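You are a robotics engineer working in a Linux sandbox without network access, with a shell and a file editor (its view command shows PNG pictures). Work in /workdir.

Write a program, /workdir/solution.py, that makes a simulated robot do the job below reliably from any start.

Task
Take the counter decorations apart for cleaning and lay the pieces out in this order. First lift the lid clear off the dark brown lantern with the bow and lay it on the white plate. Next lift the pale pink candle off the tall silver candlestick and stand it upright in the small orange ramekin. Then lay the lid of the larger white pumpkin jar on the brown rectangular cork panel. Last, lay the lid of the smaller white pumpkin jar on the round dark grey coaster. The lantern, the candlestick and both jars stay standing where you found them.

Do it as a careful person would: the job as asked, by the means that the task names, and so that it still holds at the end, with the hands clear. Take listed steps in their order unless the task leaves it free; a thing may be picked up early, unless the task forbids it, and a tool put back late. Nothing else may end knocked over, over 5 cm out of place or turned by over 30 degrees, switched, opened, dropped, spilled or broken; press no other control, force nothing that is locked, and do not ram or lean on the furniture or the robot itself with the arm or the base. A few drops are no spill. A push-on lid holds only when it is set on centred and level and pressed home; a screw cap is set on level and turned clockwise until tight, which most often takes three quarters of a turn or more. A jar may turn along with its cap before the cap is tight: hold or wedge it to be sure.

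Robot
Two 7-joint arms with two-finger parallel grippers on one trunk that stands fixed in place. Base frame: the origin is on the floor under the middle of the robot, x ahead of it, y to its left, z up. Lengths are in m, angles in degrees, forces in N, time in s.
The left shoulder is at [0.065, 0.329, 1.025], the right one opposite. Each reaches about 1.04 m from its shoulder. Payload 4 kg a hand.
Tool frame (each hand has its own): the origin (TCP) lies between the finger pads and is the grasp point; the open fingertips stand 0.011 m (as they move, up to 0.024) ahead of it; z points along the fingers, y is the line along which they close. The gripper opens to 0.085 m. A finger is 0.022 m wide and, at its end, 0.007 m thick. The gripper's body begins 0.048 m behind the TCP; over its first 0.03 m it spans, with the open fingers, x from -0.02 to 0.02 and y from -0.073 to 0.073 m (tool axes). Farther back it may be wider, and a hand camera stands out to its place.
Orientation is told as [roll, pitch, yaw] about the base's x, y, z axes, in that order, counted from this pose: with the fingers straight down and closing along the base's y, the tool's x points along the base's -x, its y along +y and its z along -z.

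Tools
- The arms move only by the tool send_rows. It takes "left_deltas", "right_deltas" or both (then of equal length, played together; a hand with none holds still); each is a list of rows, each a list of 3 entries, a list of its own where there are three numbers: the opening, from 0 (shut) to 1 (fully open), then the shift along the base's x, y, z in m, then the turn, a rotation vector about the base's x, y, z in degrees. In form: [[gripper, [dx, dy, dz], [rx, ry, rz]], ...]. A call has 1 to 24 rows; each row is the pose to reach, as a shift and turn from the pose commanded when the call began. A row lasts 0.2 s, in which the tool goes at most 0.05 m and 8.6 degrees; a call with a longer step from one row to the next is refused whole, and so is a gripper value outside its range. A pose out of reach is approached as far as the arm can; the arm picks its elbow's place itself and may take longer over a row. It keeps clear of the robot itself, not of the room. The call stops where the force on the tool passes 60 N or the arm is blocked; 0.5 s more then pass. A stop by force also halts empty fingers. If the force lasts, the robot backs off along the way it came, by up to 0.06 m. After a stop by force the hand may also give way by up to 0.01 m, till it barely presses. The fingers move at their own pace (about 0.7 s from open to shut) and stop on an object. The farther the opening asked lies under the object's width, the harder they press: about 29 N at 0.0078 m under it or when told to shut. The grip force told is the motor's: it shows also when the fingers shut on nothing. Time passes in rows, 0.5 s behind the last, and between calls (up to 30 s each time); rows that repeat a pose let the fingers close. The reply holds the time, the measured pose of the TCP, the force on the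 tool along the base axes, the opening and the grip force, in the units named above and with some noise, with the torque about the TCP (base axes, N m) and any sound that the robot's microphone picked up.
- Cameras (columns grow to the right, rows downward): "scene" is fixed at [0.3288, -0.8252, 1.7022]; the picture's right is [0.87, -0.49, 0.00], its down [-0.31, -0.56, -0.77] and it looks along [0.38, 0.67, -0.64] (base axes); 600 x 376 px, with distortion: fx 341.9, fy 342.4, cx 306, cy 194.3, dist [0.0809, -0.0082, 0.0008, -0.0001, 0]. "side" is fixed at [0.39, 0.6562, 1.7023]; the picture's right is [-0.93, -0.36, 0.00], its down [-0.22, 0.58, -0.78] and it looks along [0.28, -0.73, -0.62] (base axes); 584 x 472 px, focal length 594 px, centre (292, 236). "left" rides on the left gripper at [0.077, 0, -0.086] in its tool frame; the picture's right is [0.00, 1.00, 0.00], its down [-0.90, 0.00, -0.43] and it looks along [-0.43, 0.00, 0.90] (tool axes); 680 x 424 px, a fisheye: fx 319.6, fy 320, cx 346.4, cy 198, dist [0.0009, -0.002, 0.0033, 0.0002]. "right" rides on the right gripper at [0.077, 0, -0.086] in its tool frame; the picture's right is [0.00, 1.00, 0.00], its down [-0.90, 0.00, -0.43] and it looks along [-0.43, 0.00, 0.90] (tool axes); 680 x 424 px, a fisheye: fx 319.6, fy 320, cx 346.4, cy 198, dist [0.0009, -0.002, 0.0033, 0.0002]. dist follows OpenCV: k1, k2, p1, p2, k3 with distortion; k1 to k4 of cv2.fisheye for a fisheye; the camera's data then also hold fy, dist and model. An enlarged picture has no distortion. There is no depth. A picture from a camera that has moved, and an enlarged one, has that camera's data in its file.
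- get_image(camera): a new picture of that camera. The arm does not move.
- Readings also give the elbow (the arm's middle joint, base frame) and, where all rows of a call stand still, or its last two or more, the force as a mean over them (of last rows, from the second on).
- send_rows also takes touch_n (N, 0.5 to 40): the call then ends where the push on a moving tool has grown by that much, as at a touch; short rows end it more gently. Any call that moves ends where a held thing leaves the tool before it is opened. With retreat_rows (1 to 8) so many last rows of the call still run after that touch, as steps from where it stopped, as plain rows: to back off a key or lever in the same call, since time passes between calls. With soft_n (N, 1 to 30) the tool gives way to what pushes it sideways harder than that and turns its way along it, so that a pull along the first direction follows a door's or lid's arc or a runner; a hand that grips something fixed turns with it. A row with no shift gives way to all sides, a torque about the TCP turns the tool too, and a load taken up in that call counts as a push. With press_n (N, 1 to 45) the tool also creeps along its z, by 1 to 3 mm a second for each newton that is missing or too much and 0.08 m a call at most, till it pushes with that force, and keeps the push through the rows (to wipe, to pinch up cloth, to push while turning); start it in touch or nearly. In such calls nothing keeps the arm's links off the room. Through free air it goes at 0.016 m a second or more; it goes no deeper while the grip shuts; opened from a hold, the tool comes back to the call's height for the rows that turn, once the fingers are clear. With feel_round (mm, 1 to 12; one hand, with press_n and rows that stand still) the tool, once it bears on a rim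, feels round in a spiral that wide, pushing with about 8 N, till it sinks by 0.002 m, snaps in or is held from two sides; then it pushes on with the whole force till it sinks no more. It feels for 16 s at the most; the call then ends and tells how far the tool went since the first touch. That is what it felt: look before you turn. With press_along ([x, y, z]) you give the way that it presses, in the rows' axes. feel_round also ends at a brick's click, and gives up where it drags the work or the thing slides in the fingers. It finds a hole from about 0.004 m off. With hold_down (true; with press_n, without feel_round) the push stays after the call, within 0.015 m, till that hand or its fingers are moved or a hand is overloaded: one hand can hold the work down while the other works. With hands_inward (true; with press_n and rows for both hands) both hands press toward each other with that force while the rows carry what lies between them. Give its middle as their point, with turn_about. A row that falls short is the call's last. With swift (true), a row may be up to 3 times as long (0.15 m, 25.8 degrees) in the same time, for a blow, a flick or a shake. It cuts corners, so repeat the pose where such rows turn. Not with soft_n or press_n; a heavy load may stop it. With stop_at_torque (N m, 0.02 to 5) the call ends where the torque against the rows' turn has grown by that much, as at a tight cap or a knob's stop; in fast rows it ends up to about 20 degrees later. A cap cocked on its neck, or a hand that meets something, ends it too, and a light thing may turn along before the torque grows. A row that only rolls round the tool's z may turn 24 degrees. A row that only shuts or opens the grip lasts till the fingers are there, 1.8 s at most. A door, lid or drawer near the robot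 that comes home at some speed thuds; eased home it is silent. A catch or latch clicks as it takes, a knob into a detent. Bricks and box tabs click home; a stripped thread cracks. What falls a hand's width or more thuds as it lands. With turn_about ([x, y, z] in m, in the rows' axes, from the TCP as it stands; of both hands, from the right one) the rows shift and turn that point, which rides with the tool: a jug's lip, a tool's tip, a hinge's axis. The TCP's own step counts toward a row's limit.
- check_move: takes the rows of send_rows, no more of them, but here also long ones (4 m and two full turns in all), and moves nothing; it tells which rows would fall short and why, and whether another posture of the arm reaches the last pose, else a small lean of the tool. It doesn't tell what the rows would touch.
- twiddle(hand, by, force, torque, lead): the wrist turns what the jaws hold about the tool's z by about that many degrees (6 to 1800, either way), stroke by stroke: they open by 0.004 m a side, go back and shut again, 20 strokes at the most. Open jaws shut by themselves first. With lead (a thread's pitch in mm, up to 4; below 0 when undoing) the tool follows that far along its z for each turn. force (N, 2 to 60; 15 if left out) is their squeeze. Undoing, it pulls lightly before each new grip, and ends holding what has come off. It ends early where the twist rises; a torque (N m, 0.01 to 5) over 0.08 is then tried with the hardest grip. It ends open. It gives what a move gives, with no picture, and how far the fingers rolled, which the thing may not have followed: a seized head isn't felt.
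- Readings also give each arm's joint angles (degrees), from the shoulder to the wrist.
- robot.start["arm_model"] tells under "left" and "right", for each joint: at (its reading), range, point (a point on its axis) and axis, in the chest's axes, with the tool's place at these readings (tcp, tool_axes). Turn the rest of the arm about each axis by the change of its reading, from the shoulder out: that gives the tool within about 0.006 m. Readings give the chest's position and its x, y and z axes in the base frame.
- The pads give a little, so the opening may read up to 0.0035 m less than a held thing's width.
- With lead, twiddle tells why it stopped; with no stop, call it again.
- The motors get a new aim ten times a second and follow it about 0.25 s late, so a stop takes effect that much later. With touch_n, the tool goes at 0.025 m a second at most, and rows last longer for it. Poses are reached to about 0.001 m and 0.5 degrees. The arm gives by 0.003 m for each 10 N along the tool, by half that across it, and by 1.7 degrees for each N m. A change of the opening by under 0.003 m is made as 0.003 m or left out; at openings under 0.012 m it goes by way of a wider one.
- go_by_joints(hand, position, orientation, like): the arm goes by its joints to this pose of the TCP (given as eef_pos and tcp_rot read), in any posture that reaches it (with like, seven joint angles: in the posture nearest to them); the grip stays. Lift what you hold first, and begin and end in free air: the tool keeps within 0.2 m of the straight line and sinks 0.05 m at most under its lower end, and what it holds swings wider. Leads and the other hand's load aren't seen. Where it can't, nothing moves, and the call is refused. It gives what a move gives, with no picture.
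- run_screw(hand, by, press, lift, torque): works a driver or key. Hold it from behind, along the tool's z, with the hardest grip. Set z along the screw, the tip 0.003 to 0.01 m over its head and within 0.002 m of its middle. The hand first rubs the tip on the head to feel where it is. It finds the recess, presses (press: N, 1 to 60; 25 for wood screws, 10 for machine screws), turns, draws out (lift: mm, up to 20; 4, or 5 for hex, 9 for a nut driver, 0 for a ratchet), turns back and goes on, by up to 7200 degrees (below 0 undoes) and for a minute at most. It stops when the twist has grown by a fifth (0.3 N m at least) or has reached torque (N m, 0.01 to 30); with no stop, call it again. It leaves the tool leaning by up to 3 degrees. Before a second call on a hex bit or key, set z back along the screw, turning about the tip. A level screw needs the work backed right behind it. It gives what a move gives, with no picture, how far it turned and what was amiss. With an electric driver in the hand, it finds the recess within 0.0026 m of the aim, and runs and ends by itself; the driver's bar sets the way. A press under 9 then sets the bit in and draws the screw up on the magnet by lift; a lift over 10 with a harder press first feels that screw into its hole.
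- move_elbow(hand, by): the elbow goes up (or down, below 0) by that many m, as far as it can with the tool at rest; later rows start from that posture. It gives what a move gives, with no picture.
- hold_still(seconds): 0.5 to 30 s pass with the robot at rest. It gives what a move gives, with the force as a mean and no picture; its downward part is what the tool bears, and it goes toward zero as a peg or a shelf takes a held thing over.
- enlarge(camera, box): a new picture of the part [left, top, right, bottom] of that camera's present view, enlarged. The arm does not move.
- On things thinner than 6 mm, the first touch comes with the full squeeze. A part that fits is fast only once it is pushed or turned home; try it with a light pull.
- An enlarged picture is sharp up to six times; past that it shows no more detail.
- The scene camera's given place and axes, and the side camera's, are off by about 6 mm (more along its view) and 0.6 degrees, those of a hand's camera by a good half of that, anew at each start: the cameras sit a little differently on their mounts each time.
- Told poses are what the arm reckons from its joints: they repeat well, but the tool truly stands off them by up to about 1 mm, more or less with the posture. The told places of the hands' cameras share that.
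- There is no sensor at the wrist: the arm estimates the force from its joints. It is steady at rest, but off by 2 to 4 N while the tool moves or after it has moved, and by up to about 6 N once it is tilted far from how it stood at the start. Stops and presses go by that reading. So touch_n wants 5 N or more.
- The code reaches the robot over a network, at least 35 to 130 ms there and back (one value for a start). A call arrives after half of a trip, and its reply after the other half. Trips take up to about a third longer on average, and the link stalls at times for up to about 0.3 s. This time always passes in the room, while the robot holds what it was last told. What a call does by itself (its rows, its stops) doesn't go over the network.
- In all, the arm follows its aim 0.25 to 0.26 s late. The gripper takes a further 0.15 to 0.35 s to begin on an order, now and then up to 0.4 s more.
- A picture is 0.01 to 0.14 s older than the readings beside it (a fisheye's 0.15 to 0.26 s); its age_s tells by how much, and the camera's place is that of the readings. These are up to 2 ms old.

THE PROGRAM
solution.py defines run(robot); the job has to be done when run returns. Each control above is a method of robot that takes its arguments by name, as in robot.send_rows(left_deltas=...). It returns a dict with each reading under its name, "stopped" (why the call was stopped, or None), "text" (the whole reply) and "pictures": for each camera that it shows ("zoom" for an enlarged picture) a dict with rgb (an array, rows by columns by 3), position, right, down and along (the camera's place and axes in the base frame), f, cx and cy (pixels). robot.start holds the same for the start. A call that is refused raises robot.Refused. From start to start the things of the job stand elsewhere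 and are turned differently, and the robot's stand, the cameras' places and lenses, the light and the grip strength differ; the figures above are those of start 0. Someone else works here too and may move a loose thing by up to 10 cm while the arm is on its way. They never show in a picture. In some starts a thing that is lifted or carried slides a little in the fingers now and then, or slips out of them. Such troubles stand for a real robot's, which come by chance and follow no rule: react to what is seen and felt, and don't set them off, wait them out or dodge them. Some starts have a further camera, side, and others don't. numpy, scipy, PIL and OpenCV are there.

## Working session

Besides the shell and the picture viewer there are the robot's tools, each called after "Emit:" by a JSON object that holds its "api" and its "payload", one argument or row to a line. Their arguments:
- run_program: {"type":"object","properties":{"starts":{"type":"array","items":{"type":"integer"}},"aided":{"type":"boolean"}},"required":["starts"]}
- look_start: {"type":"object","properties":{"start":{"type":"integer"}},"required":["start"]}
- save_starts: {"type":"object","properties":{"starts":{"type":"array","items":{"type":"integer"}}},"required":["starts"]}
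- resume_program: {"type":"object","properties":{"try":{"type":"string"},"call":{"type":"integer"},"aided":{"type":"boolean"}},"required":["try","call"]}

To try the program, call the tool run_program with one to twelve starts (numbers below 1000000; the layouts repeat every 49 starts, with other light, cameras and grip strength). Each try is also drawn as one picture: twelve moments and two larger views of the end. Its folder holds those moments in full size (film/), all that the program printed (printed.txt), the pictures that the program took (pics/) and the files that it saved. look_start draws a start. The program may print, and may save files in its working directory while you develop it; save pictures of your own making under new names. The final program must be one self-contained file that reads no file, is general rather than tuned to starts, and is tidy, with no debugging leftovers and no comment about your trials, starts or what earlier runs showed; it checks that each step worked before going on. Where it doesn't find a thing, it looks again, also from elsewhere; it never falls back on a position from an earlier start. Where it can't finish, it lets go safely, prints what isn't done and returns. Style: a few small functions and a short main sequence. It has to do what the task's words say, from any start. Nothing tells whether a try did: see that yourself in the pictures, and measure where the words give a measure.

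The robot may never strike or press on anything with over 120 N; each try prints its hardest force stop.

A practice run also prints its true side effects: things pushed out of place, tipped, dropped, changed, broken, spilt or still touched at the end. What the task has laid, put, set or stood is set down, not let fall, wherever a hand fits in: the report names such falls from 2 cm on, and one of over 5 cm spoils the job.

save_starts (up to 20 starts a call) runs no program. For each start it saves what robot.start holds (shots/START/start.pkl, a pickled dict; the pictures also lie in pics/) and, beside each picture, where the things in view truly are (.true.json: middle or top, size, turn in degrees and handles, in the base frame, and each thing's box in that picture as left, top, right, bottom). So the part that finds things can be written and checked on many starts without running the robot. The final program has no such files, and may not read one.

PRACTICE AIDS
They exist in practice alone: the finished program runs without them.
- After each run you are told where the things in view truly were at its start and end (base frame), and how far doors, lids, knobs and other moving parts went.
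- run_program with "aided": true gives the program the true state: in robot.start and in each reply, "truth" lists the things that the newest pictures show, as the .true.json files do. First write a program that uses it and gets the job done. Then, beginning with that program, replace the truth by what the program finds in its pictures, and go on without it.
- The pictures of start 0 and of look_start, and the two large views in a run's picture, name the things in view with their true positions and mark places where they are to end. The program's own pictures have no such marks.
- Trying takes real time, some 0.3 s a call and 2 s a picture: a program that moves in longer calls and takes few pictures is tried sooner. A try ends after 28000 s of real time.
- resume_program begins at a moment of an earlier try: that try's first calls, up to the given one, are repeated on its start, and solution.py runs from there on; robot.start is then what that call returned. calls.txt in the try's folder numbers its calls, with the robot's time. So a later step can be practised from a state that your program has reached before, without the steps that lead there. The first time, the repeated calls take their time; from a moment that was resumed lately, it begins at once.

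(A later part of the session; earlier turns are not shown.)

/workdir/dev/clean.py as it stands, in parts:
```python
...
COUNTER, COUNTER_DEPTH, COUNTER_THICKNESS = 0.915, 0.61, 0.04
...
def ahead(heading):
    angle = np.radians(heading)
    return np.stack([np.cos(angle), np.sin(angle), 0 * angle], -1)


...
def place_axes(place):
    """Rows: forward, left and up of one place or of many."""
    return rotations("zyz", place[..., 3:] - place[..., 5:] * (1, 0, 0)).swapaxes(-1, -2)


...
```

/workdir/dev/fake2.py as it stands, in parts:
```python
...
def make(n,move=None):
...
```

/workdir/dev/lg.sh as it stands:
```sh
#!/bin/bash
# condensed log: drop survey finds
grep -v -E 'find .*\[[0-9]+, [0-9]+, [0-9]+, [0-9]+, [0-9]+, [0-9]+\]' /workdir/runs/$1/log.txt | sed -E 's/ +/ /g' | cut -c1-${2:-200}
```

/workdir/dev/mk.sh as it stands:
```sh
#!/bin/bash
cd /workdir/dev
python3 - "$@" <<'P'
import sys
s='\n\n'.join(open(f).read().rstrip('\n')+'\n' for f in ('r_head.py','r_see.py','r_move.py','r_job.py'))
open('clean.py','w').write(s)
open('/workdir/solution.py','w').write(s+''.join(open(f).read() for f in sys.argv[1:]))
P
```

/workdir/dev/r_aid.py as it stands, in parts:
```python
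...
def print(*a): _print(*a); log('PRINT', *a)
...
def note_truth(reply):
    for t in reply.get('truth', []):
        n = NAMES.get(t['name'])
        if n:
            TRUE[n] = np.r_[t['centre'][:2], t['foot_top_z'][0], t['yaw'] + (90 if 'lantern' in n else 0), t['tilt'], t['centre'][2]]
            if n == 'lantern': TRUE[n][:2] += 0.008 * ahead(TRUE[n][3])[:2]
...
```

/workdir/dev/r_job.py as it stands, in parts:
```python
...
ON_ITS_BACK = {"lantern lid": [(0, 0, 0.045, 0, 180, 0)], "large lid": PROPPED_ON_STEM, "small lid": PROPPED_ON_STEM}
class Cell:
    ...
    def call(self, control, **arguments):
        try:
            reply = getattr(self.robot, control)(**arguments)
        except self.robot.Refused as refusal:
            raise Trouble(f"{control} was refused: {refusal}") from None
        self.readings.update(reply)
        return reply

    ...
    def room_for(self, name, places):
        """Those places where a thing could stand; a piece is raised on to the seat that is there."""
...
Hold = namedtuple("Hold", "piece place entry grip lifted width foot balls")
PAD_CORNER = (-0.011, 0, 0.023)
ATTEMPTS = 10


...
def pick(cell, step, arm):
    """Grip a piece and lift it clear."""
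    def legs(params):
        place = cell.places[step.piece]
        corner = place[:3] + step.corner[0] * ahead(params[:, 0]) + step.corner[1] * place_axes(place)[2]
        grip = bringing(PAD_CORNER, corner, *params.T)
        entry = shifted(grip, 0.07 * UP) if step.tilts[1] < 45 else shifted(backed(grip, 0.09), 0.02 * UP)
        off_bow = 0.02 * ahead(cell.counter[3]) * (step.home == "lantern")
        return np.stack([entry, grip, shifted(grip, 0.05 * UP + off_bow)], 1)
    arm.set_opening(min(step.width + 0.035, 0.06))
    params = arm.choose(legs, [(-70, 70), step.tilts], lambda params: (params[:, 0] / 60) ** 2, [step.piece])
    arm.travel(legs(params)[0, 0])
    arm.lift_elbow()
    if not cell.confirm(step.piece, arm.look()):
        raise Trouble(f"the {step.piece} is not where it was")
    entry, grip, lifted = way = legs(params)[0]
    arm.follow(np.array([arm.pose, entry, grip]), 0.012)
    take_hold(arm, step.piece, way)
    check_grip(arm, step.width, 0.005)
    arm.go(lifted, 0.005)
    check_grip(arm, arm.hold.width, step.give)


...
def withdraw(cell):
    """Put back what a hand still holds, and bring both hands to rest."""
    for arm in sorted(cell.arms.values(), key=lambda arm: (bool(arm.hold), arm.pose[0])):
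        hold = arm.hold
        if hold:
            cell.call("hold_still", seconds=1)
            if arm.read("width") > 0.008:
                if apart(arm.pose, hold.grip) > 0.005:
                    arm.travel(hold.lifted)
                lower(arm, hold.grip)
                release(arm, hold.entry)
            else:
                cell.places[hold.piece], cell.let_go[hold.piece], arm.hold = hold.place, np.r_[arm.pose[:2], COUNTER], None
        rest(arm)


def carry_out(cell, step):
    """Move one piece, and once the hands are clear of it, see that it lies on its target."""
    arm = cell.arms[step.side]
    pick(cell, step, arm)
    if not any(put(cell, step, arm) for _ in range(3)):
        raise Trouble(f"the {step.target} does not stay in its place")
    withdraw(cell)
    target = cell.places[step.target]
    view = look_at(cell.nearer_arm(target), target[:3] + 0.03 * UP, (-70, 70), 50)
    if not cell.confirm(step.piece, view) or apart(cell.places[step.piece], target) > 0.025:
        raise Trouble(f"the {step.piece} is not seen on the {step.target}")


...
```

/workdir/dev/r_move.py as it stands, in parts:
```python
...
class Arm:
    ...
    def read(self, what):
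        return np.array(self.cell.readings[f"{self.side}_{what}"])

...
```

```bash
cd /workdir/dev; ./lg.sh 048_start69 200 | awk '/choose right \[.small lid/{f=1} f' | head -48; echo; for r in 35 66 64 69 71 72; do echo -n "$r: "; grep -E "confirm" ../runs/048_start$r/log.txt | sed -E 's/ +/ /g' | awk '{printf "%s | ", substr($0, index($0,"confirm")+8)}'; echo; done
```

```text
147 87 choose right ['small lid'] [-0.194 78. ] gap 0.029
147 89 travel right [ 0.754 -0.345 1.17 -0.194 78. 0. ] gap 0.049
150 89 confirm small lid 23 ok q 0.32 err [-0.9 -1.4 0. ]
152 89 MOVED send_rows small lid [ 0.85 -0.345 1.08 -90. 0. 1.111] -> [ 0.85 -0.342 1.079 -90. 6. 1.116] L [ 0.3005 0.3301 1.3002 -0.1866 60. -0.05 ] R [ 0.839 -0.3428 1.1365 0.0165 78.8322 0.8538]
153 90 choose right ['coaster'] [35.598 -4.443 -0.001 -0. ] gap 0.009
153 91 travel right [ 0.672 -0.336 1.015 35.598 73.557 0. ] minx 0.65 maxz 1.19 gap 0.014
153 91 carry 17/21 16/21 13/22 8/21 4/20 2/17 3/12 0/4
154 91 HOLD small lid [-0.1962 -0.0272 0.0458] tilt 137.0 w 0.0 0.0219 tcp [ 0.6724 -0.3153 1.1464 32.4783 75.701 0.1729]
154 91 MOVED send_rows large lid [ 0.54 -0.302 0.93 -131. 0. 0.961] -> [ 0.532 -0.3 0.93 -135. 0. 0.961] L [ 0.3006 0.3299 1.3002 -0.1866 60. -0.05 ] R [ 0.6724 -0.3153 1.1464 32.4783 75.701 0.1729]
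154 91 SOUND ['heard: thud', 'stopped in row 9 (right hand): the held thing left the tool; the commanded pose is now the measured one']
154 91 stopped stopped in row 9 (right hand): the held thing left the tool; the commanded pose 
154 91 PRINT Trouble: the right arm fell short: stopped in row 9 (right hand): the held thing left the tool; the commanded pose is now the measured one.
154 91 travel left [ 0.3 0.33 1.3 0. 60. 0. ] gap 0.173
155 91 HOLD small lid [-0.1952 -0.027 0.0495] tilt 136.0 w 0.0 0.0219 tcp [ 0.6722 -0.3152 1.1463 32.6752 75.7013 0.1976]
157 92 travel right [ 0.3 -0.33 1.3 0. 60. 0. ] gap 0.097
181 110 choose right () [-53.46 58.128 0.28 ] gap 0.075
181 111 travel right [ 0.589 -0.203 1.068 -53.46 45.872 0. ] gap 0.075
184 111 choose right () [32.373 59.787 0.28 ] gap 0.047
184 111 travel right [ 0.557 -0.388 1.072 32.373 44.213 0. ] gap 0.047
187 133 choose right () [-30.201 75. 0.28 ] gap 0.172
187 134 travel right [ 0.586 -0.258 1.128 -30.201 29. 0. ] gap 0.047
190 134 choose right () [-45. 43.322 0.28 ] gap 0.064
190 134 travel right [ 0.553 -0.19 1.053 -45. 60.678 0. ] gap 0.064
193 138 lie [ 0.6716 -0.307 0.9673 6.9984 135.8093 133.0392]
193 138 find small lid [32, 33] reach 0.02 ok q 0.53 err [ 14.6 -15. 98.3]
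193 139 travel right [ 0.3 -0.33 1.3 0. 60. 0. ] gap 0.064
196 140 choose right ['small lid', 'coaster'] [ 0.196 0.068 -19.555 -0.043 0.109] gap 0.042
196 140 travel right [ 0.644 -0.228 1.025 43.148 -19.555 -45.853] gap 0.023
200 140 HOLD small lid [-0.0011 -0.0186 0.0623] tilt 138.0 w 0.0204 0.0204 tcp [ 0.6521 -0.2571 1.0381 42.9458 -19.2511 -45.7543]
200 141 choose right ['coaster'] [12.032 31.74 -0.008 -0.03 ] gap 0.013
200 143 travel right [ 0.626 -0.379 1.032 -77.968 0. 58.26 ] minx 0.57 maxz 1.13 gap 0.026
200 143 carry 6/9 4/10 7/11 9/11 11/12 12/13 12/14 12/14 11/15 10/15 8/15 7/14 5/13 4/12 2/10 0/8
201 143 HOLD small lid [-0.0011 -0.0159 0.0641] tilt 87.0 w 0.0192 0.0204 tcp [ 0.5733 -0.392 1.1248 -13.2521 -5.8943 10.2467]
202 143 HOLD small lid [-0.0021 -0.0131 0.0662] tilt 44.0 w 0.0189 0.0204 tcp [ 0.6247 -0.3793 1.0319 -78.3213 -0.3785 58.0994]
204 143 stopped stopped in row 5 (right hand): the force on the tool changed by as much as was a
204 143 touch True dz 13.7 w 0.0189
205 143 MOVED send_rows small lid [ 0.687 -0.365 0.917 22. 43. 0.983] -> [ 0.68 -0.366 0.918 21. 36. 0.98 ] L [ 0.2999 0.3292 1.2992 -0.0402 60.0003 0.15 ] R [ 0.6255 -0.3792 1.0052 -77.9381 0.1903 58
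206 143 MOVED send_rows small lid [ 0.68 -0.366 0.918 21. 36. 0.98 ] -> [ 0.66 -0.37 0.922 19. 0. 0.953] L [ 0.3 0.3292 1.2991 -0.0402 60.0003 0.15 ] R [ 0.5794 -0.3889 1.0222 -77.6691 0.239 33.1998]
206 143 travel left [ 0.3 0.33 1.3 0. 60. 0. ] gap 0.172
208 145 travel right [ 0.3 -0.33 1.3 0. 60. 0. ] gap 0.012
232 164 choose right () [-55.243 57.894 0.28 ] gap 0.066
232 164 travel right [ 0.599 -0.223 1.067 -55.243 46.106 0. ] gap 0.066
235 165 choose right () [19.703 58.181 0.28 ] gap 0.055
235 166 travel right [ 0.548 -0.385 1.068 19.703 45.819 0. ] gap 0.053
238 170 travel right [ 0.3 -0.33 1.3 0. 60. 0. ] gap 0.054
241 172 PRINT Trouble: there is no room for the right hand.
241 172 travel left [ 0.3 0.33 1.3 0. 60. 0. ] gap 0.171
243 172 travel right [ 0.3 -0.33 1.3 0. 60. 0. ] gap 0.172

35: lantern lid 7 ok q 0.59 err [0.2 0.4 0. ] | lantern lid 9 ok q 0.72 err [-1. -0.3 0.5] | candle 10 ok q 0.46 err [-0.4 0.1 0. ] | candle 12 ok q 0.39 err [0.7 3. 1.6] | large lid 13 ok q 0.33 err [0.5 0.9 0. ] | large lid 15 ok q 0.41 err [-6.6 -6.9 9. ] | small lid 16 ok q 0.35 err [ 0.1 -0.3 0. ] | small lid 18 ok q 0.44 err [-5.6 -0.9 7.1] | 
66: lantern lid 7 ok q 0.59 err [-0. -0.5 0. ] | lantern lid 9 ok q 0.77 err [ 0.1 -0.3 0.5] | candle 10 ok q 0.49 err [-0.3 -0.7 0. ] | candle 12 ok q 0.39 err [-1.9 -0.3 1. ] | large lid 13 ok q 0.31 err [-2. 0.4 0. ] | large lid 15 ok q 0.49 err [-1.4 -2.8 1.9] | small lid 16 ok q 0.33 err [-1.2 -0.5 0. ] | small lid 18 ok q 0.49 err [-2.1 -2. 0.5] | 
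64: lantern lid 7 ok q 0.56 err [ 0.6 -0.5 0. ] | lantern lid 9 ok q 0.61 err [-1.4 1. 6.1] | candle 10 ok q 0.48 err [0.2 0.4 0. ] | candle 12 ok q 0.42 err [-0.9 -0.4 3.2] | large lid 13 ok q 0.29 err [-1.7 0.1 0. ] | large lid 15 ok q 0.41 err [-6.4 1.4 6.8] | small lid 16 ok q 0.37 err [-0.5 0.3 0. ] | small lid 23 ok q 0.36 err [-1.3 0.4 0. ] | small lid 25 ok q 0.42 err [-3.2 -2.5 4.2] | 
69: lantern lid 7 ok q 0.60 err [-0.2 -0.4 0. ] | lantern lid 14 ok q 0.62 err [ 0.4 -1. 0. ] | lantern lid 16 ok q 0.74 err [-0. 0.2 0.3] | candle 17 ok q 0.46 err [-0. -0.6 0. ] | candle 19 ok q 0.48 err [ 1.2 1.2 10.8] | large lid 20 ok q 0.30 err [-1.8 0.2 0. ] | large lid 22 ok q 0.48 err [-1.6 -1.8 3.2] | small lid 23 ok q 0.32 err [-0.9 -1.4 0. ] | 
71: lantern lid 7 ok q 0.59 err [ 0. -1.7 0. ] | lantern lid 9 ok q 0.62 err [-1.1 -6.8 5.8] | candle 10 ok q 0.45 err [ 0.6 -1.1 0. ] | candle 17 ok q 0.49 err [ 0.5 -0.4 0. ] | candle 19 ok q 0.46 err [-0.4 -0.6 0.3] | large lid 20 ok q 0.29 err [-0.6 -1.9 0. ] | large lid 22 ok q 0.44 err [-1.7 -4.2 4.5] | small lid 23 ok q 0.34 err [-0.2 -1.7 0. ] | small lid 25 ok q 0.45 err [-2.6 -2. 1. ] | 
72: lantern lid 7 ok q 0.48 err [-0. 0.3 0. ] | lantern lid 9 ok q 0.76 err [-0.6 1.2 1.6] | candle 10 ok q 0.41 err [0.2 0.2 0. ] | candle 12 ok q 0.30 err [5.7 5.6 0.2] | large lid 13 ok q 0.33 err [-0.2 1.4 0. ] | large lid 15 ok q 0.49 err [-2. -1.8 2.2] | small lid 16 ok q 0.35 err [-0.5 1.3 0. ] | small lid 18 ok q 0.48 err [-1.4 1.2 -0.1] | 
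```

```bash
cd /workdir/dev; cat fake3.py; echo ----; cat fake4.py; echo ----; cat fake5.py; cd ../runs; grep -h -A0 "HOLD.* w 0.0 " 0[2-4]*/log.txt | wc -l;  for f in 0[2-4]*/log.txt; do grep -H "HOLD.* w 0.0\(0[0-9]*\)\? " $f | sed -E 's/ +/ /g' | awk '!s[$4$5]++ || 1' | cut -c1-170 | tail -1; done
```

```text
from fake2 import *
def trial(n,seed,piece,at=None,debug=False):
    g,r=make(n); rng=np.random.default_rng(seed); cell=g['Cell'](r); steps=list(g['STEPS'])
    g['withdraw'](cell); g['take_stock'](cell,steps); P=cell.places; TH=g['THINGS']
    k={'large lid':2,'small lid':3,'lantern lid':0}[piece]
    for st in steps[:k]: P[st.piece]=P[st.target]+(0,0,TH[st.target].seat,0,0,0)
    st=steps[k]; P.pop(piece)
    while at is None:
        p=np.r_[P[st.target][:2]+rng.normal(0,0.05,2)+(.015,0),.915,0,0,0]; p=cell.room_for(piece,p[None])
        if not len(p): continue
        p=p[0]+(0,0,.052,0,0,rng.uniform(0,360)); p[4]=rng.uniform(125,139)
        if k==0:
            p[2]-=.007; p[:2]+=rng.normal(0,.04,2)+(.05,0); p[3:5]=rng.uniform(-45,45),rng.normal(180,3)
            if not len(cell.room_for(piece,p[None].copy())): continue
            p[2]=cell.room_for(piece,p[None].copy())[0,2]+.045 if g['apart'](p,P['plate'])<.1 else .96
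            if .05<g['apart'](p,P['plate'])<.125: continue
        rim=p[:3]+(TH[piece].profile[1][0] or .07)*g['ahead'](np.arange(0,360,30))@g['place_axes'](p)+0.01*g['place_axes'](p)[2]
        if g['room_distance'](rim[rim[:,2]>.945],cell.counter,P).min()>0.002: at=p
    P[piece]=p=np.array(at)
    t=[t for t in r.T.values() if g['NAMES'].get(t['name'])==piece][0]; t['centre']=p[:3].copy()
    A=g['Arm']; ch=A.choose
    def choose(arm,legs,ranges,price,skip=()):
        try: return ch(arm,legs,ranges,price,skip)
        except g['Trouble']:
            best=g['minimise'](lambda p:arm.risk(g['polyline'](legs(p)),skip)[0]+price(p),*zip(*ranges))[None]
            path=g['polyline'](legs(best)); print('   best',best,'from',arm.pose,arm.read('joint angles').round(),'to',path[0,0],arm.risk(path,skip))
            j=np.radians(arm.read('joint angles'))[None]
            for q in list(g['arc'](arm.pose,path[:,:1],np.zeros((2,6)),6).transpose(1,0,2)[1:])+list(path.transpose(1,0,2)[::2]):
                j,pts,m=arm.track(j,q,2); c,rad=arm.balls(q,pts); gp=(cell.distance(c,arm,skip)-rad)[0]; print('     ',np.degrees(j[0]).round(),m,gp.argmin(),c[0,gp.argmin()],gp.min().round(3))
            raise
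    if debug: A.choose=choose
    try: g['pinch_rim'](cell,st,cell.arms[st.side]); g['lay_over'](cell,st,cell.arms[st.side]); g['withdraw'](cell); res='ok'
    except g['Trouble'] as e: res=str(e)
    L=[' '.join(l.split()[2:]) for l in open('flog_%d.txt'%n)]
    print(n,piece,p.round(2)[[0,1,4,5]],res,'|',' | '.join(l.replace('choose right','').replace('choose left','').replace(piece,'').replace(st.target,'') for l in L if 'choose' in l),flush=True)
if __name__=='__main__':
    np.set_printoptions(suppress=True,precision=3,linewidth=200)
    if sys.argv[1]=='30': trial(30,0,'small lid',[0.682,-0.4565,0.967,0,139,1.],True)
    else:
      for s in eval(sys.argv[1]): trial(s%20,s,'lantern lid' if s>=100 else 'small lid' if s%3 else 'large lid',None,len(sys.argv)>2)
----
import fake3, fake2, numpy as np, sys
np.set_printoptions(suppress=True,precision=3,linewidth=200)
old=fake3.make
def make(n):
    g,r=old(n); A=g['Arm']; ch=A.choose
    def choose(arm,legs,ranges,price,skip=None):
        try: return ch(arm,legs,ranges,price,skip)
        except g['Trouble']:
            best=g['minimise'](lambda p:arm.risk(g['polyline'](legs(p)),skip)[0]+price(p),*zip(*ranges))[None]
            path=g['polyline'](legs(best)); print('   best',best,'from',arm.pose,arm.read('joint angles').round(),'to',path[0,0],arm.risk(path,skip))
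            j=np.radians(arm.read('joint angles'))[None]
            for p in g['arc'](arm.pose,path[:,:1],np.zeros((2,6)),6).transpose(1,0,2)[1:]:
                j,_,m=arm.track(j,p,2); print('     ',np.degrees(j[0]).round(),m)
            raise
    A.choose=choose; return g,r
fake3.make=make
for s in (0,4,38,10): fake3.trial(s%20,s,'small lid' if s%3 else 'large lid')
----
import fake4x
55
023_start0/log.txt: 84 36 HOLD large lid [-0.0562 0.0068 0.0326] tilt 0.0 w 0.0 tcp [ 0.9222 -0.1804 1.1951 4.9206 68.9107]
024_start53/log.txt: 36 30 HOLD lantern lid [-0.0325 -0.0004 0.0751] tilt 0.0 w 0.0091 tcp [ 0.5529 -0.0669 1.0338 0.336 24.201 ]
024_start55/log.txt: 31 29 HOLD lantern lid [-0.0356 -0.0009 0.0706] tilt 0.0 w 0.0052 tcp [ 0.6376 0.1992 1.233 -0.6408 24.1001]
024_start62/log.txt:110 48 HOLD small lid [-0.2436 -0.0162 0.057 ] tilt 6.0 w 0.0 tcp [ 0.8021 -0.3909 1.1993 2. 68.2 ]
025_start1/log.txt:158 67 HOLD small lid [-0.0644 0.0011 0.0359] tilt 0.0 w 0.0 0.0224 tcp [ 0.8443 -0.3965 1.1844 -5.4725 66.2084]
025_start53/log.txt:146 61 HOLD small lid [-0.2803 0.108 0.0106] tilt 130.0 w 0.0 0.0231 tcp [ 0.7487 -0.3779 1.2049 5.2084 66.3 ]
027_start13/log.txt:108 40 HOLD small lid [-0.0676 0.0128 0.0335] tilt 0.0 w 0.0 0.0227 tcp [ 0.8931 -0.3452 1.1861 -2.9972 67.9068]
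029_start22/log.txt:171 77 HOLD large lid [-0.0641 0.0035 0.0458] tilt 0.0 w 0.0 0.0229 tcp [ 0.6281 -0.2614 1.0398 -12.9 55. ]
029_start27/log.txt:112 54 HOLD small lid [-0.2801 0.0348 -0.0085] tilt 127.0 w 0.0 0.0228 tcp [ 0.7431 -0.3637 1.1981 -8.5477 65.9014]
034_start30/log.txt:104 47 HOLD small lid [-0.2216 0.0693 0.0643] tilt 139.0 w 0.0 0.022 tcp [ 0.6974 -0.3848 1.1731 -12.9224 78.9025]
035_start27/log.txt: 81 51 HOLD small lid [ 0.4312 0.1152 -0.4259] tilt 127.0 w 0.0 0.0 tcp [ 0.7862 0.2094 1.0164 -96.8202 -47.7691 19.9718]
043_start35/log.txt:203 97 HOLD large lid [-0.0606 0.0026 0.0232] tilt 0.0 w 0.0 0.0241 tcp [ 0.8711 -0.1292 1.1951 -3.0367 78.0149 -0.6027]
043_start78/log.txt:207 112 HOLD lantern lid [-0.0308 -0.0039 0.0375] tilt 180.0 w 0.0 0.0 tcp [ 0.7285 -0.0848 0.9854 -17.7571 34.8 -0.0821]
046_start68/log.txt: 81 54 HOLD large lid [-0.2848 0.1209 -0.0879] tilt 149.0 w 0.0 0.0232 tcp [ 0.7673 -0.2154 1.2024 -5.2283 77.015 -0.6296]
048_start64/log.txt:115 72 HOLD small lid [-0.0624 0.0071 0.0239] tilt 0.0 w 0.0 0.0236 tcp [ 0.8398 -0.3456 1.177 -0.0707 77.803 -0.2747]
048_start69/log.txt:155 91 HOLD small lid [-0.1952 -0.027 0.0495] tilt 136.0 w 0.0 0.0219 tcp [ 0.6722 -0.3152 1.1463 32.6752 75.7013 0.1976]
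```

```bash
cd /workdir/dev; python3 - <<'E'
def sub(f,a,b):
    s=open(f).read(); assert s.count(a)==1,(f,a,s.count(a)); open(f,'w').write(s.replace(a,b))
sub('r_job.py','''    """Grip a piece and lift it clear."""
    def legs(params):
        place = cell.places[step.piece]
        corner = place[:3] + step.corner[0] * ahead(params[:, 0]) + step.corner[1] * place_axes(place)[2]
''','''    """Grip a piece and lift it clear; a lid that is down on the counter may be gripped more steeply."""
    (beyond, above), (usual, flattest) = step.corner, step.tilts
    steepest = min(usual, 30) if step.piece in ON_ITS_BACK and cell.places[step.piece][2] < COUNTER + 0.1 else usual

    def legs(params):
        place = cell.places[step.piece]
        corner = place[:3] + (beyond + 0.0003 * (params[:, 1:] - usual)) * ahead(params[:, 0]) + above * place_axes(place)[2]
''')
sub('r_job.py','if step.tilts[1] < 45 else','if flattest < 45 else')
sub('r_job.py','[(-70, 70), step.tilts]','[(-70, 70), (steepest, flattest)]')
E
./mk.sh r_aid.py
cat > fake6.py <<'E'
from fake2 import *
def trial(n,seed,piece,sd):
    g,r=make(n); rng=np.random.default_rng(seed); cell=g['Cell'](r); steps=list(g['STEPS'])
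    g['withdraw'](cell); g['take_stock'](cell,steps); P=cell.places; TH=g['THINGS']
    k={'large lid':2,'small lid':3,'lantern lid':0}[piece]
    T=lambda name:[t for t in r.T.values() if g['NAMES'].get(t['name'])==name][0]
    def setp(name,p):
        t=T(name); t['centre']=p[:3]+(0,0,t['size'][2]/2); t['foot_top_z']=[p[2],0]; P[name]=p
    for st in steps[:k]: setp(st.piece,P[st.target]+(0,0,TH[st.target].seat,0,0,0))
    st=steps[k]; P.pop(piece)
    while True:
        mid=P[st.target][:2]+(P[st.home][:2]-P[st.target][:2])*rng.uniform(0,.5)*(sd>.03)
        p=cell.room_for(piece,np.r_[mid+rng.normal(0,sd,2),.915,0,0,0][None])
        if not len(p): continue
        p=p[0]; rim=p[:3]+(TH[piece].profile[1][0] or .07)*g['ahead'](np.arange(0,360,30))+(0,0,.025)
        if g['room_distance'](rim,cell.counter,P).min()>0.001: break
    setp(piece,p); cell.call('hold_still',seconds=1)
    try: g['carry_out'](cell,st); g['withdraw'](cell); res='ok'
    except g['Trouble'] as e: res=str(e)
    L=[' '.join(l.split()[2:]) for l in open('flog_%d.txt'%n)]
    print(n,seed,piece,p.round(2)[:3],res,'|',' | '.join(l.replace('choose right','').replace('choose left','').replace(piece,'').replace(st.target,'') for l in L if 'choose' in l and '()' not in l),flush=True)
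if __name__=='__main__':
    np.set_printoptions(suppress=True,precision=3,linewidth=200)
    for s in eval(sys.argv[1]): trial(s%36,s,('small lid','large lid','small lid','lantern lid','small lid')[s%5],0.025 if s%4<2 else 0.07)
E
(timeout 570 python3 fake6.py "[20,56,92]+list(range(0,70,2))" > a.txt 2>&1 &) ; timeout 570 python3 fake6.py "range(1,72,2)" > b.txt 2>&1; sleep 5; cat a.txt b.txt | sed -E 's/ +/ /g' | cut -c1-150
```

```text
20 20 small lid [ 0.71 -0.3 0.92] ok | [''] [-7.198 38.03 ] gap 0.038 | [''] [-5.433 -0.336 -0. 0. ] gap 0.015
20 56 large lid [ 0.54 -0.26 0.93] ok | [''] [-2.469 30. ] gap 0.041 | [''] [-2.855 0.001 -0. 0. ] gap 0.023
20 92 small lid [ 0.65 -0.37 0.92] ok | [''] [-3.217 30. ] gap 0.037 | [''] [-4.66 -0.322 -0. -0. ] gap 0.015
0 0 small lid [ 0.58 -0.47 0.92] ok | [''] [-2.343 31.696] gap 0.041 | [''] [-5.268 0.108 -0. 0. ] gap 0.015
2 2 small lid [ 0.7 -0.36 0.92] ok | [''] [-10.799 44.875] gap 0.042 | [''] [0. 0. 0. 0.] gap 0.015
4 4 small lid [ 0.55 -0.4 0.92] ok | [''] [ 2.874 30. ] gap 0.041 | [''] [-6.854 -0.016 0. -0. ] gap 0.015
6 6 large lid [ 0.55 -0.18 0.93] ok | [''] [-0.157 30. ] gap 0.041 | [''] [0. 0. 0. 0.] gap 0.023
8 8 lantern lid [ 0.62 -0. 0.93] ok | [''] [ 0.197 34. ] gap 0.029 | [''] [0. 0. 0. 0.] gap 0.020
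10 10 small lid [ 0.71 -0.42 0.92] ok | [''] [-12.981 48.679] gap 0.034 | [''] [0. 0. 0. 0.] gap 0.015
12 12 small lid [ 0.64 -0.38 0.92] ok | [''] [-2.431 30. ] gap 0.041 | [''] [0. 0. 0. 0.] gap 0.015
14 14 small lid [ 0.76 -0.31 0.92] ok | [''] [-6.475 35.157] gap 0.032 | [''] [-20.265 -0.17 0. 0. ] gap 0.015
16 16 large lid [ 0.64 -0.23 0.93] ok | [''] [-0.053 30. ] gap 0.041 | [''] [-0.14 -0.036 0. -0.001] gap 0.023
18 18 lantern lid [0.52 0.07 0.92] ok | [''] [39.038 34. ] gap 0.017 | [''] [0. 0. 0. 0.] gap 0.020
20 20 small lid [ 0.71 -0.3 0.92] ok | [''] [-7.198 38.03 ] gap 0.038 | [''] [-5.433 -0.336 -0. 0. ] gap 0.015
22 22 small lid [ 0.63 -0.49 0.92] ok | [''] [-27.979 41.992] gap 0.038 | [''] [-6.218 -0.266 -0. -0. ] gap 0.015
24 24 small lid [ 0.56 -0.45 0.92] ok | [''] [-30.245 36.712] gap 0.030 | [''] [ 1.299 -0.227 0. -0. ] gap 0.015
26 26 large lid [ 0.81 -0.21 1.1 ] ok | [''] [-1.186 78. ] gap 0.037 | [''] [-27.951 -0.564 -0. -0. ] gap 0.022
28 28 lantern lid [ 0.63 -0. 0.93] ok | [''] [ 0.466 33.227] gap 0.029 | [''] [0. 0. 0. 0.] gap 0.020
30 30 small lid [ 0.75 -0.48 0.92] ok | [''] [-41.845 72.47 ] gap 0.006 | [''] [-34.553 -0.625 0. -0. ] gap 0.014
32 32 small lid [ 0.56 -0.38 0.92] ok | [''] [ 3.733 30. ] gap 0.041 | [''] [0. 0. 0. 0.] gap 0.015
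34 34 small lid [ 0.67 -0.38 0.92] ok | [''] [-0.985 30. ] gap 0.039 | [''] [10.458 1.574 -0. 0. ] gap 0.014
0 36 large lid [ 0.65 -0.29 0.93] ok | [''] [ 0.122 30. ] gap 0.041 | [''] [0. 0. 0. 0.] gap 0.023
2 38 lantern lid [0.66 0.1 0.93] ok | [''] [38.898 34. ] gap 0.029 | [''] [0. 0. 0. 0.] gap 0.020
4 40 small lid [ 0.57 -0.42 0.92] ok | [''] [ 0.575 30. ] gap 0.041 | [''] [-0.14 -0.036 0. -0. ] gap 0.015
6 42 small lid [ 0.66 -0.31 0.92] ok | [''] [-1.28 30. ] gap 0.031 | [''] [0. 0. 0. 0.] gap 0.015
8 44 small lid [ 0.61 -0.34 0.92] ok | [''] [-0.744 30. ] gap 0.041 | [''] [0. 0. 0. 0.] gap 0.015
10 46 large lid [ 0.59 -0.31 0.92] ok | [''] [ 0.238 30. ] gap 0.026 | [''] [-3.114 0.14 0. -0. ] gap 0.023
12 48 lantern lid [ 0.64 -0. 0.93] ok | [''] [ 0.219 33.896] gap 0.029 | [''] [0. 0. 0. 0.] gap 0.020
14 50 small lid [ 0.74 -0.35 0.92] ok | [''] [ 0.406 34.848] gap 0.039 | [''] [-20.316 0.214 0. 0. ] gap 0.015
16 52 small lid [ 0.58 -0.48 0.92] ok | [''] [-23.803 34.065] gap 0.036 | [''] [-15.232 -0.001 0. 0. ] gap 0.015
18 54 small lid [ 0.49 -0.4 0.92] ok | [''] [ 5.366 30. ] gap 0.041 | [''] [ 3.697 0.842 -0. 0. ] gap 0.014
20 56 large lid [ 0.54 -0.26 0.93] ok | [''] [-2.469 30. ] gap 0.041 | [''] [-2.855 0.001 -0. 0. ] gap 0.023
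22 58 lantern lid [ 0.57 -0.17 0.92] ok | [''] [-3.124 32.337] gap 0.017 | [''] [0. 0. 0. 0.] gap 0.020
24 60 small lid [ 0.54 -0.4 0.92] ok | [''] [ 3.344 30. ] gap 0.041 | [''] [-2.77 -0.023 -0. 0. ] gap 0.015
26 62 small lid [ 0.59 -0.38 0.92] ok | [''] [ 2.603 30. ] gap 0.041 | [''] [ 3.42 0.011 0. -0.001] gap 0.007
28 64 small lid [ 0.58 -0.45 0.92] ok | [''] [-43.544 49.712] gap 0.026 | [''] [-2.096 -0.411 -0. -0. ] gap 0.015
30 66 large lid [ 0.7 -0.21 0.93] ok | [''] [ 0.173 37.15 ] gap 0.041 | [''] [-0.14 -0.036 0. -0.001] gap 0.023
1 1 large lid [ 0.64 -0.25 0.93] ok | [''] [-0.027 30. ] gap 0.041 | [''] [-0.14 -0.036 0. -0.001] gap 0.023
3 3 lantern lid [0.57 0.03 0.93] ok | [''] [18.537 34. ] gap 0.029 | [''] [0. 0. 0. 0.] gap 0.020
5 5 small lid [ 0.7 -0.47 0.92] ok | [''] [-14.887 40.895] gap 0.042 | [''] [-7.997 0.024 -0. 0. ] gap 0.015
7 7 small lid [ 0.74 -0.38 0.92] ok | [''] [-18.09 46.457] gap 0.040 | [''] [-21.669 0.427 -0. 0. ] gap 0.015
9 9 small lid [ 0.67 -0.4 0.92] ok | [''] [-35.975 60.023] gap 0.030 | [''] [-21.437 -0.37 0. 0. ] gap 0.015
11 11 large lid [ 0.6 -0.25 0.93] ok | [''] [-0.253 30. ] gap 0.041 | [''] [0. 0. 0. 0.] gap 0.023
13 13 lantern lid [ 0.64 -0. 0.93] ok | [''] [ 1.677 34. ] gap 0.029 | [''] [0. 0. 0. 0.] gap 0.020
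15 15 small lid [ 0.73 -0.47 0.92] ok | [''] [-41.81 67.889] gap 0.013 | [''] [-42.618 -0.321 0. -0. ] gap 0.015
17 17 small lid [ 0.58 -0.37 0.92] ok | [''] [ 5.16 30. ] gap 0.041 | [''] [ 4.284 0.062 -0. -0. ] gap 0.015
19 19 small lid [ 0.68 -0.4 0.92] ok | [''] [-0.713 30. ] gap 0.033 | [''] [0. 0. 0. 0.] gap 0.015
21 21 large lid [ 0.66 -0.25 0.93] ok | [''] [ 0.023 30. ] gap 0.041 | [''] [-0.14 -0.036 0. -0.001] gap 0.023
23 23 lantern lid [0.62 0. 0.93] ok | [''] [34.928 34. ] gap 0.029 | [''] [0. 0. 0. 0.] gap 0.020
25 25 small lid [ 0.55 -0.39 0.92] ok | [''] [ 3.556 30. ] gap 0.041 | [''] [0. 0. 0. 0.] gap 0.015
27 27 small lid [ 0.72 -0.42 0.92] ok | [''] [-4.014 55.478] gap 0.025 | [''] [ 0.847 -0.652 -0. -0. ] gap 0.014
29 29 small lid [ 0.6 -0.41 0.92] ok | [''] [-9.626 31.694] gap 0.041 | [''] [-3.535 -0.031 0. 0. ] gap 0.015
31 31 large lid [ 0.7 -0.13 0.92] ok | [''] [-6.209 30. ] gap 0.023 | [''] [-1.818 0.083 0. -0.001] gap 0.023
33 33 lantern lid [ 0.59 -0.01 0.93] ok | [''] [ 0.881 33.998] gap 0.029 | [''] [0. 0. 0. 0.] gap 0.020
35 35 small lid [ 0.79 -0.39 1.08] ok | [''] [-1.979 78. ] gap 0.037 | [''] [30.578 -0.369 -0. -0. ] gap 0.015
1 37 small lid [ 0.65 -0.46 0.92] ok | [''] [-13.209 36.857] gap 0.041 | [''] [0. 0. 0. 0.] gap 0.015
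3 39 small lid [ 0.66 -0.34 0.92] ok | [''] [-1.333 30. ] gap 0.024 | [''] [0. 0. 0. 0.] gap 0.015
5 41 large lid [ 0.68 -0.26 0.93] ok | [''] [ 0.212 31.618] gap 0.041 | [''] [-0.14 -0.036 0. -0.001] gap 0.023
7 43 lantern lid [0.7 0.06 0.93] ok | [''] [ 1.703 33.818] gap 0.029 | [''] [0. 0. 0. 0.] gap 0.020
9 45 small lid [ 0.62 -0.38 0.92] ok | [''] [-19.337 40.787] gap 0.037 | [''] [-20.557 0.122 0. 0. ] gap 0.015
11 47 small lid [ 0.64 -0.42 0.92] ok | [''] [-16.102 38.099] gap 0.041 | [''] [-10.668 -0.052 0. -0. ] gap 0.015
13 49 small lid [ 0.74 -0.35 0.92] ok | [''] [-0.068 32.564] gap 0.041 | [''] [0. 0. 0. 0.] gap 0.015
15 51 large lid [ 0.7 -0.17 0.93] ok | [''] [ 0.307 37.35 ] gap 0.041 | [''] [ 2.279 0.043 0. -0.001] gap 0.023
17 53 lantern lid [0.54 0.01 0.93] ok | [''] [ 2.183 34. ] gap 0.029 | [''] [0. 0. 0. 0.] gap 0.020
19 55 small lid [ 0.49 -0.43 0.92] ok | [''] [ 4.552 30. ] gap 0.034 | [''] [0. 0. 0. 0.] gap 0.015
21 57 small lid [ 0.57 -0.33 0.92] ok | [''] [12.104 30. ] gap 0.026 | [''] [-3.84 0.472 -0. -0. ] gap 0.010
23 59 small lid [ 0.81 -0.32 1.08] ok | [''] [ 2.408 78. ] gap 0.033 | [''] [-1.588 -2.541 0. 0. ] gap 0.013
25 61 large lid [ 0.63 -0.22 0.93] ok | [''] [-0.115 30. ] gap 0.041 | [''] [0. 0. 0. 0.] gap 0.023
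27 63 lantern lid [0.67 0.19 1.13] ok | [''] [-0.186 34. ] gap 0.035 | [''] [0. 0. 0. 0.] gap 0.020
29 65 small lid [ 0.6 -0.37 0.92] ok | [''] [-0.84 30. ] gap 0.041 | [''] [-4.745 0.235 0. -0. ] gap 0.015
31 67 small lid [ 0.67 -0.35 0.92] ok | [''] [ 2.667 30. ] gap 0.035 | [''] [-3.568 0.019 0. -0. ] gap 0.015
33 69 small lid [ 0.49 -0.31 0.92] ok | [''] [-9.475 30. ] gap 0.035 | [''] [-10.387 0.197 -0. -0. ] gap 0.010
35 71 large lid [ 0.67 -0.22 0.93] ok | [''] [ 0.238 31.236] gap 0.041 | [''] [0. 0. 0. 0.] gap 0.023
```

```bash
cd /workdir/dev; python3 - <<'E'
def sub(f,a,b):
    s=open(f).read(); assert s.count(a)==1,(f,a,s.count(a)); open(f,'w').write(s.replace(a,b))
sub('r_job.py','''    (beyond, above), (usual, flattest) = step.corner, step.tilts
''','''    usual, flattest = step.tilts
''')
sub('r_job.py','''        place = cell.places[step.piece]
        corner = place[:3] + (beyond + 0.0003 * (params[:, 1:] - usual)) * ahead(params[:, 0]) + above * place_axes(place)[2]
''','''        place = cell.places[step.piece]
        beyond, above = np.hsplit(step.corner + np.maximum(usual - params[:, 1:], 0) * CORNER_PER_DEGREE, 2)
        corner = place[:3] + beyond * ahead(params[:, 0]) + above * place_axes(place)[2]
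''')
sub('r_job.py','''PAD_CORNER = (-0.011, 0, 0.023)
''','''PAD_CORNER = (-0.011, 0, 0.023)
CORNER_PER_DEGREE = (-0.0003, 0.0001)  # how that corner's spot moves back and up as a grip gets steeper
''')
E
sed -i "s/^    cell.let_go.*/    cell.let_go['small lid'] = np.r_[0.67, -0.34, COUNTER]/" x_last.py
sed -n '204,212p' ../runs/048_start69/calls.txt; python3 mkres.py 048_start69 33 x_last.py
```

```text
204 514.9 s send_rows
205 516.3 s send_rows
206 518.4 s send_rows
207 519.4 s send_rows
208 520.7 s go_by_joints
209 527.2 s send_rows
210 528.2 s go_by_joints
211 529.0 s send_rows
212 531.2 s send_rows
```

Emit:
{"api": "resume_program", "payload": {
  "try": "048_start69",
  "call": 210,
  "aided": true
}}

```text
start 69: the program ran to its end; ended at 674 s after 66 calls; force stops 0; side effects: none; picture: runs/049_start69/film.png
truly, at the start (base frame, m): lantern lid middle [0.62, 0.2, 1.154], turned -90.0 degrees; side plate middle [0.595, -0.009, 0.925], turned 91.0 degrees; mauve cone candle middle [0.62, 0.37, 1.265], turned -90.0 degrees; orange ramekin middle [0.816, 0.101, 0.938], turned 97.0 degrees; large pumpkin jar lid middle [0.88, -0.13, 1.131], turned -90.0 degrees; blistered cork panel middle [0.536, -0.302, 0.922], turned 82.0 degrees; small pumpkin jar lid middle [0.85, -0.345, 1.111], turned -90.0 degrees; slate coaster middle [0.679, -0.337, 0.918], turned 83.0 degrees; silver candlestick middle [0.62, 0.37, 1.065], turned -90.0 degrees; brown candle lantern middle [0.612, 0.2, 1.057], turned -90.0 degrees; sewing basket lid middle [0.629, -0.64, 1.094], turned to -0.0 degrees (shut 0.0, open 100.0); home catalogue middle [0.618, 0.643, 0.991], turned -96.0 degrees; home catalogue middle [0.619, 0.624, 0.952], turned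 -86.0 degrees; home catalogue middle [0.63, 0.633, 0.979], turned -90.0 degrees; home catalogue middle [0.632, 0.626, 0.967], turned -89.0 degrees; wicker sewing basket middle [0.63, -0.64, 0.997], turned -90.0 degrees
truly, at the end (base frame, m): lantern lid middle [0.596, -0.009, 0.952], turned -89.0 degrees; side plate middle [0.595, -0.009, 0.925], turned 91.0 degrees; mauve cone candle middle [0.817, 0.098, 0.969], turned -112.0 degrees; orange ramekin middle [0.816, 0.101, 0.938], turned 97.0 degrees; large pumpkin jar lid middle [0.532, -0.3, 0.961], turned -135.0 degrees; blistered cork panel middle [0.536, -0.302, 0.922], turned 82.0 degrees; small pumpkin jar lid middle [0.68, -0.341, 0.953], turned 25.0 degrees; slate coaster middle [0.679, -0.339, 0.918], turned 84.0 degrees; silver candlestick middle [0.62, 0.37, 1.065], turned -90.0 degrees
truly, parts that move: sewing basket lid turns from 0 (shut) to 100 (open) degrees: -0 at the start, -0 to -0 on the way, -0 at the end; baking cabinet top drawer slides from 0 (shut) to 420 (open) mm: 0 at the start, 0 to 0 on the way, 0 at the end; china cupboard right door turns from 0 (shut) to 100 (open) degrees: 0 at the start, 0 to 0 on the way, 0 at the end
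```

```bash
cd /workdir/dev; ./lg.sh 049_start69 170 | tail -32; ./lg.sh 046_start68 190 | awk '/choose right \[.large lid/{f=1} f' | head -52 | grep -v travel
```

```text
 1 2 travel right [ 0.3 -0.33 1.3 0. 60. 0. ] gap 0.173
 3 2 travel left [ 0.3 0.33 1.3 0. 60. 0. ] gap 0.172
 27 20 choose right () [-55.507 58.845 0.28 ] gap 0.065
 27 21 travel right [ 0.592 -0.226 1.069 -55.507 45.155 0. ] gap 0.065
 30 21 choose right () [20.181 59.152 0.28 ] gap 0.053
 30 22 travel right [ 0.541 -0.387 1.07 20.181 44.848 0. ] gap 0.053
 33 27 travel right [ 0.3 -0.33 1.3 0. 60. 0. ] gap 0.054
 36 28 choose right ['small lid'] [-2.814 30. ] gap 0.039
 36 28 travel right [ 0.611 -0.368 1.084 -2.814 30. 0. ] gap 0.091
 39 28 confirm small lid 9 ok q 0.54 err [-1.4 0.4 -2. ]
 41 28 MOVED send_rows small lid [ 0.66 -0.37 0.922 19. 0. 0.953] -> [ 0.66 -0.371 0.919 19. 2. 0.953] L [ 0.3 0.3289 1.2995 0.2131 60.3 -0.0495] R [ 0.6543 -0.3711 0.985
 42 28 HOLD small lid [-0.011 0.0003 0.0307] tilt 2.0 w 0.0219 0.0219 tcp [ 0.6543 -0.3693 1.0361 -2.6997 29.9002 -0.1734]
 42 29 choose right ['coaster'] [ 2.333 0.8 -0. -0. ] gap 0.014
 42 30 travel right [ 0.674 -0.34 1.024 2.333 30.8 0. ] minx 0.63 maxz 1.08 gap 0.015
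 42 30 carry 4/6 6/9 7/10 4/8
 43 30 choose left () [-50.35 25. 0.328] gap 0.035
 43 32 travel left [ 0.534 -0.163 0.992 -50.35 79. 0. ] gap 0.035
 46 32 watch coaster [10] share 1.57 err [1.1 0.4 0. ]
 49 32 stopped stopped in row 11 (right hand): the force on the tool changed by as much as was 
 49 32 touch True dz 0.1 w 0.0219
 51 34 travel left [ 0.3 0.33 1.3 0. 60. 0. ] gap 0.035
 53 35 travel right [ 0.3 -0.33 1.3 0. 60. 0. ] gap 0.036
 55 35 choose right () [-47.713 52.058 0.28 ] gap 0.059
 55 35 travel right [ 0.578 -0.226 1.052 -47.713 51.942 0. ] gap 0.059
 58 36 confirm small lid 11 ok q 0.49 err [-1.4 1.6 0.1]
 58 36 travel left [ 0.3 0.33 1.3 0. 60. 0. ] gap 0.172
 60 36 travel right [ 0.3 -0.33 1.3 0. 60. 0. ] gap 0.059
 62 36 travel left [ 0.3 0.33 1.3 0. 60. 0. ] gap 0.172
 64 36 travel right [ 0.3 -0.33 1.3 0. 60. 0. ] gap 0.173
 66 36 END []
 73 51 choose right ['large lid'] [-4.537 78. ] gap 0.019
 76 52 confirm large lid 13 ok q 0.29 err [-1.3 2. 0. ]
 78 52 MOVED send_rows large lid [ 0.88 -0.18 1.1 -90. 0. 1.131] -> [ 0.881 -0.176 1.1 -89. 3. 1.134] L [ 0.2998 0.3299 1.2997 0.2468 60.1006 0.1994] R [ 0.8697 -0.1764 1.1559 -4.8415 78.306
 79 52 HOLD large lid [-0.0197 0.0005 0.0147] tilt 7.0 w 0.0216 0.0232 tcp [ 0.8699 -0.1786 1.1974 -4.3639 77.8046 -0.3381]
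 79 53 choose right ['cork panel'] [-26.884 -1.396 0.001 -0.002] gap 0.021
 79 54 carry 27/23 21/23 16/23 12/22 9/21 6/20 4/17 3/14 2/10 0/5
 80 54 HOLD large lid [-0.2621 0.1396 -0.0447] tilt 125.0 w 0.0 0.0232 tcp [ 0.7673 -0.2155 1.2021 -5.132 77.1138 -0.6026]
 80 54 SOUND ['heard: thud', 'stopped in row 4 (right hand): the held thing left the tool; the commanded pose is now the measured one']
 80 54 stopped stopped in row 4 (right hand): the held thing left the tool; the commanded pose 
 80 54 PRINT Trouble: the right arm fell short: stopped in row 4 (right hand): the held thing left the tool; the commanded pose is now the measured one.
 81 54 HOLD large lid [-0.2848 0.1209 -0.0879] tilt 149.0 w 0.0 0.0232 tcp [ 0.7673 -0.2154 1.2024 -5.2283 77.015 -0.6296]
107 73 choose right () [-15. 50.484 0.28 ] gap 0.071
110 73 choose right () [20.873 50.926 0.28 ] gap 0.102
113 109 choose right () [17.953 75. 0.28 ] gap 0.195
116 109 choose right () [45. 40.328 0.28 ] gap 0.074
119 114 lie [ 0.5974 -0.3127 0.9721 9.43 149.8103 313.6475]
119 114 find large lid [22, 23] reach 0.02 ok q 0.63 err [ -9.6 12.3 100.1]
122 117 choose right ['large lid', 'cork panel'] [ 0.596 0.567 -62.763 6.943 -7.2 ] gap 0.021
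127 119 HOLD large lid [ 0.0056 -0.0132 0.0718] tilt 147.0 w 0.0193 0.0196 tcp [ 0.574 -0.3803 1.0184 -143.1349 -62.9647 -52.5431]
127 120 choose right ['cork panel'] [48.138 20. 0.029 -0.01 ] gap 0.022
127 122 carry 6/9 3/11 1/13 1/13 2/14 2/14 2/14 1/14 1/13 0/12 0/12 1/11 1/10 1/9 0/9 0/8
128 122 HOLD large lid [ 0.0121 -0.014 0.0734] tilt 86.0 w 0.0187 0.0196 tcp [ 0.6362 -0.2938 1.107 -99.1525 -29.6009 12.7613]
131 122 HOLD large lid [ 0.0121 -0.0186 0.073 ] tilt 24.0 w 0.0184 0.0196 tcp [ 0.6047 -0.3164 0.9924 -41.6505 0.5847 69.999 ]
131 122 stopped stopped in row 7 (right hand): the force on the tool changed by as much as was a
131 122 touch True dz 7.1 w 0.0184
132 122 MOVED send_rows large lid [ 0.664 -0.269 0.924 29. 24. 0.985] -> [ 0.662 -0.273 0.927 29. 19. 0.981] L [ 0.3006 0.3298 1.3004 0.0734 60.1002 0.0997] R [ 0.6057 -0.3157 0.9917 -41.435
133 122 MOVED send_rows large lid [ 0.662 -0.273 0.927 29. 19. 0.981] -> [ 0.648 -0.288 0.93 31. 0. 0.961] L [ 0.3006 0.3299 1.3003 0.0734 60.1002 0.0997] R [ 0.571 -0.354 1.0047 -41.9997 0.
159 141 choose right () [-27.826 55.798 0.28 ] gap 0.078
162 142 choose right () [49.264 55.918 0.28 ] gap 0.127
168 147 choose right ['large lid'] [37.364 78. ] gap 0.025
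171 149 confirm large lid 32 ok q 0.38 err [-1.2 1.5 -1.5]
174 149 HOLD large lid [-0.0175 0.0004 0.0131] tilt 1.0 w 0.0212 0.0216 tcp [ 0.6394 -0.2922 1.0298 37.4127 78.2006 -0.1227]
174 150 choose right ['cork panel'] [42.472 -0.646 0. -0.002] gap 0.019
174 150 carry 4/6 3/7 2/7 1/6
```

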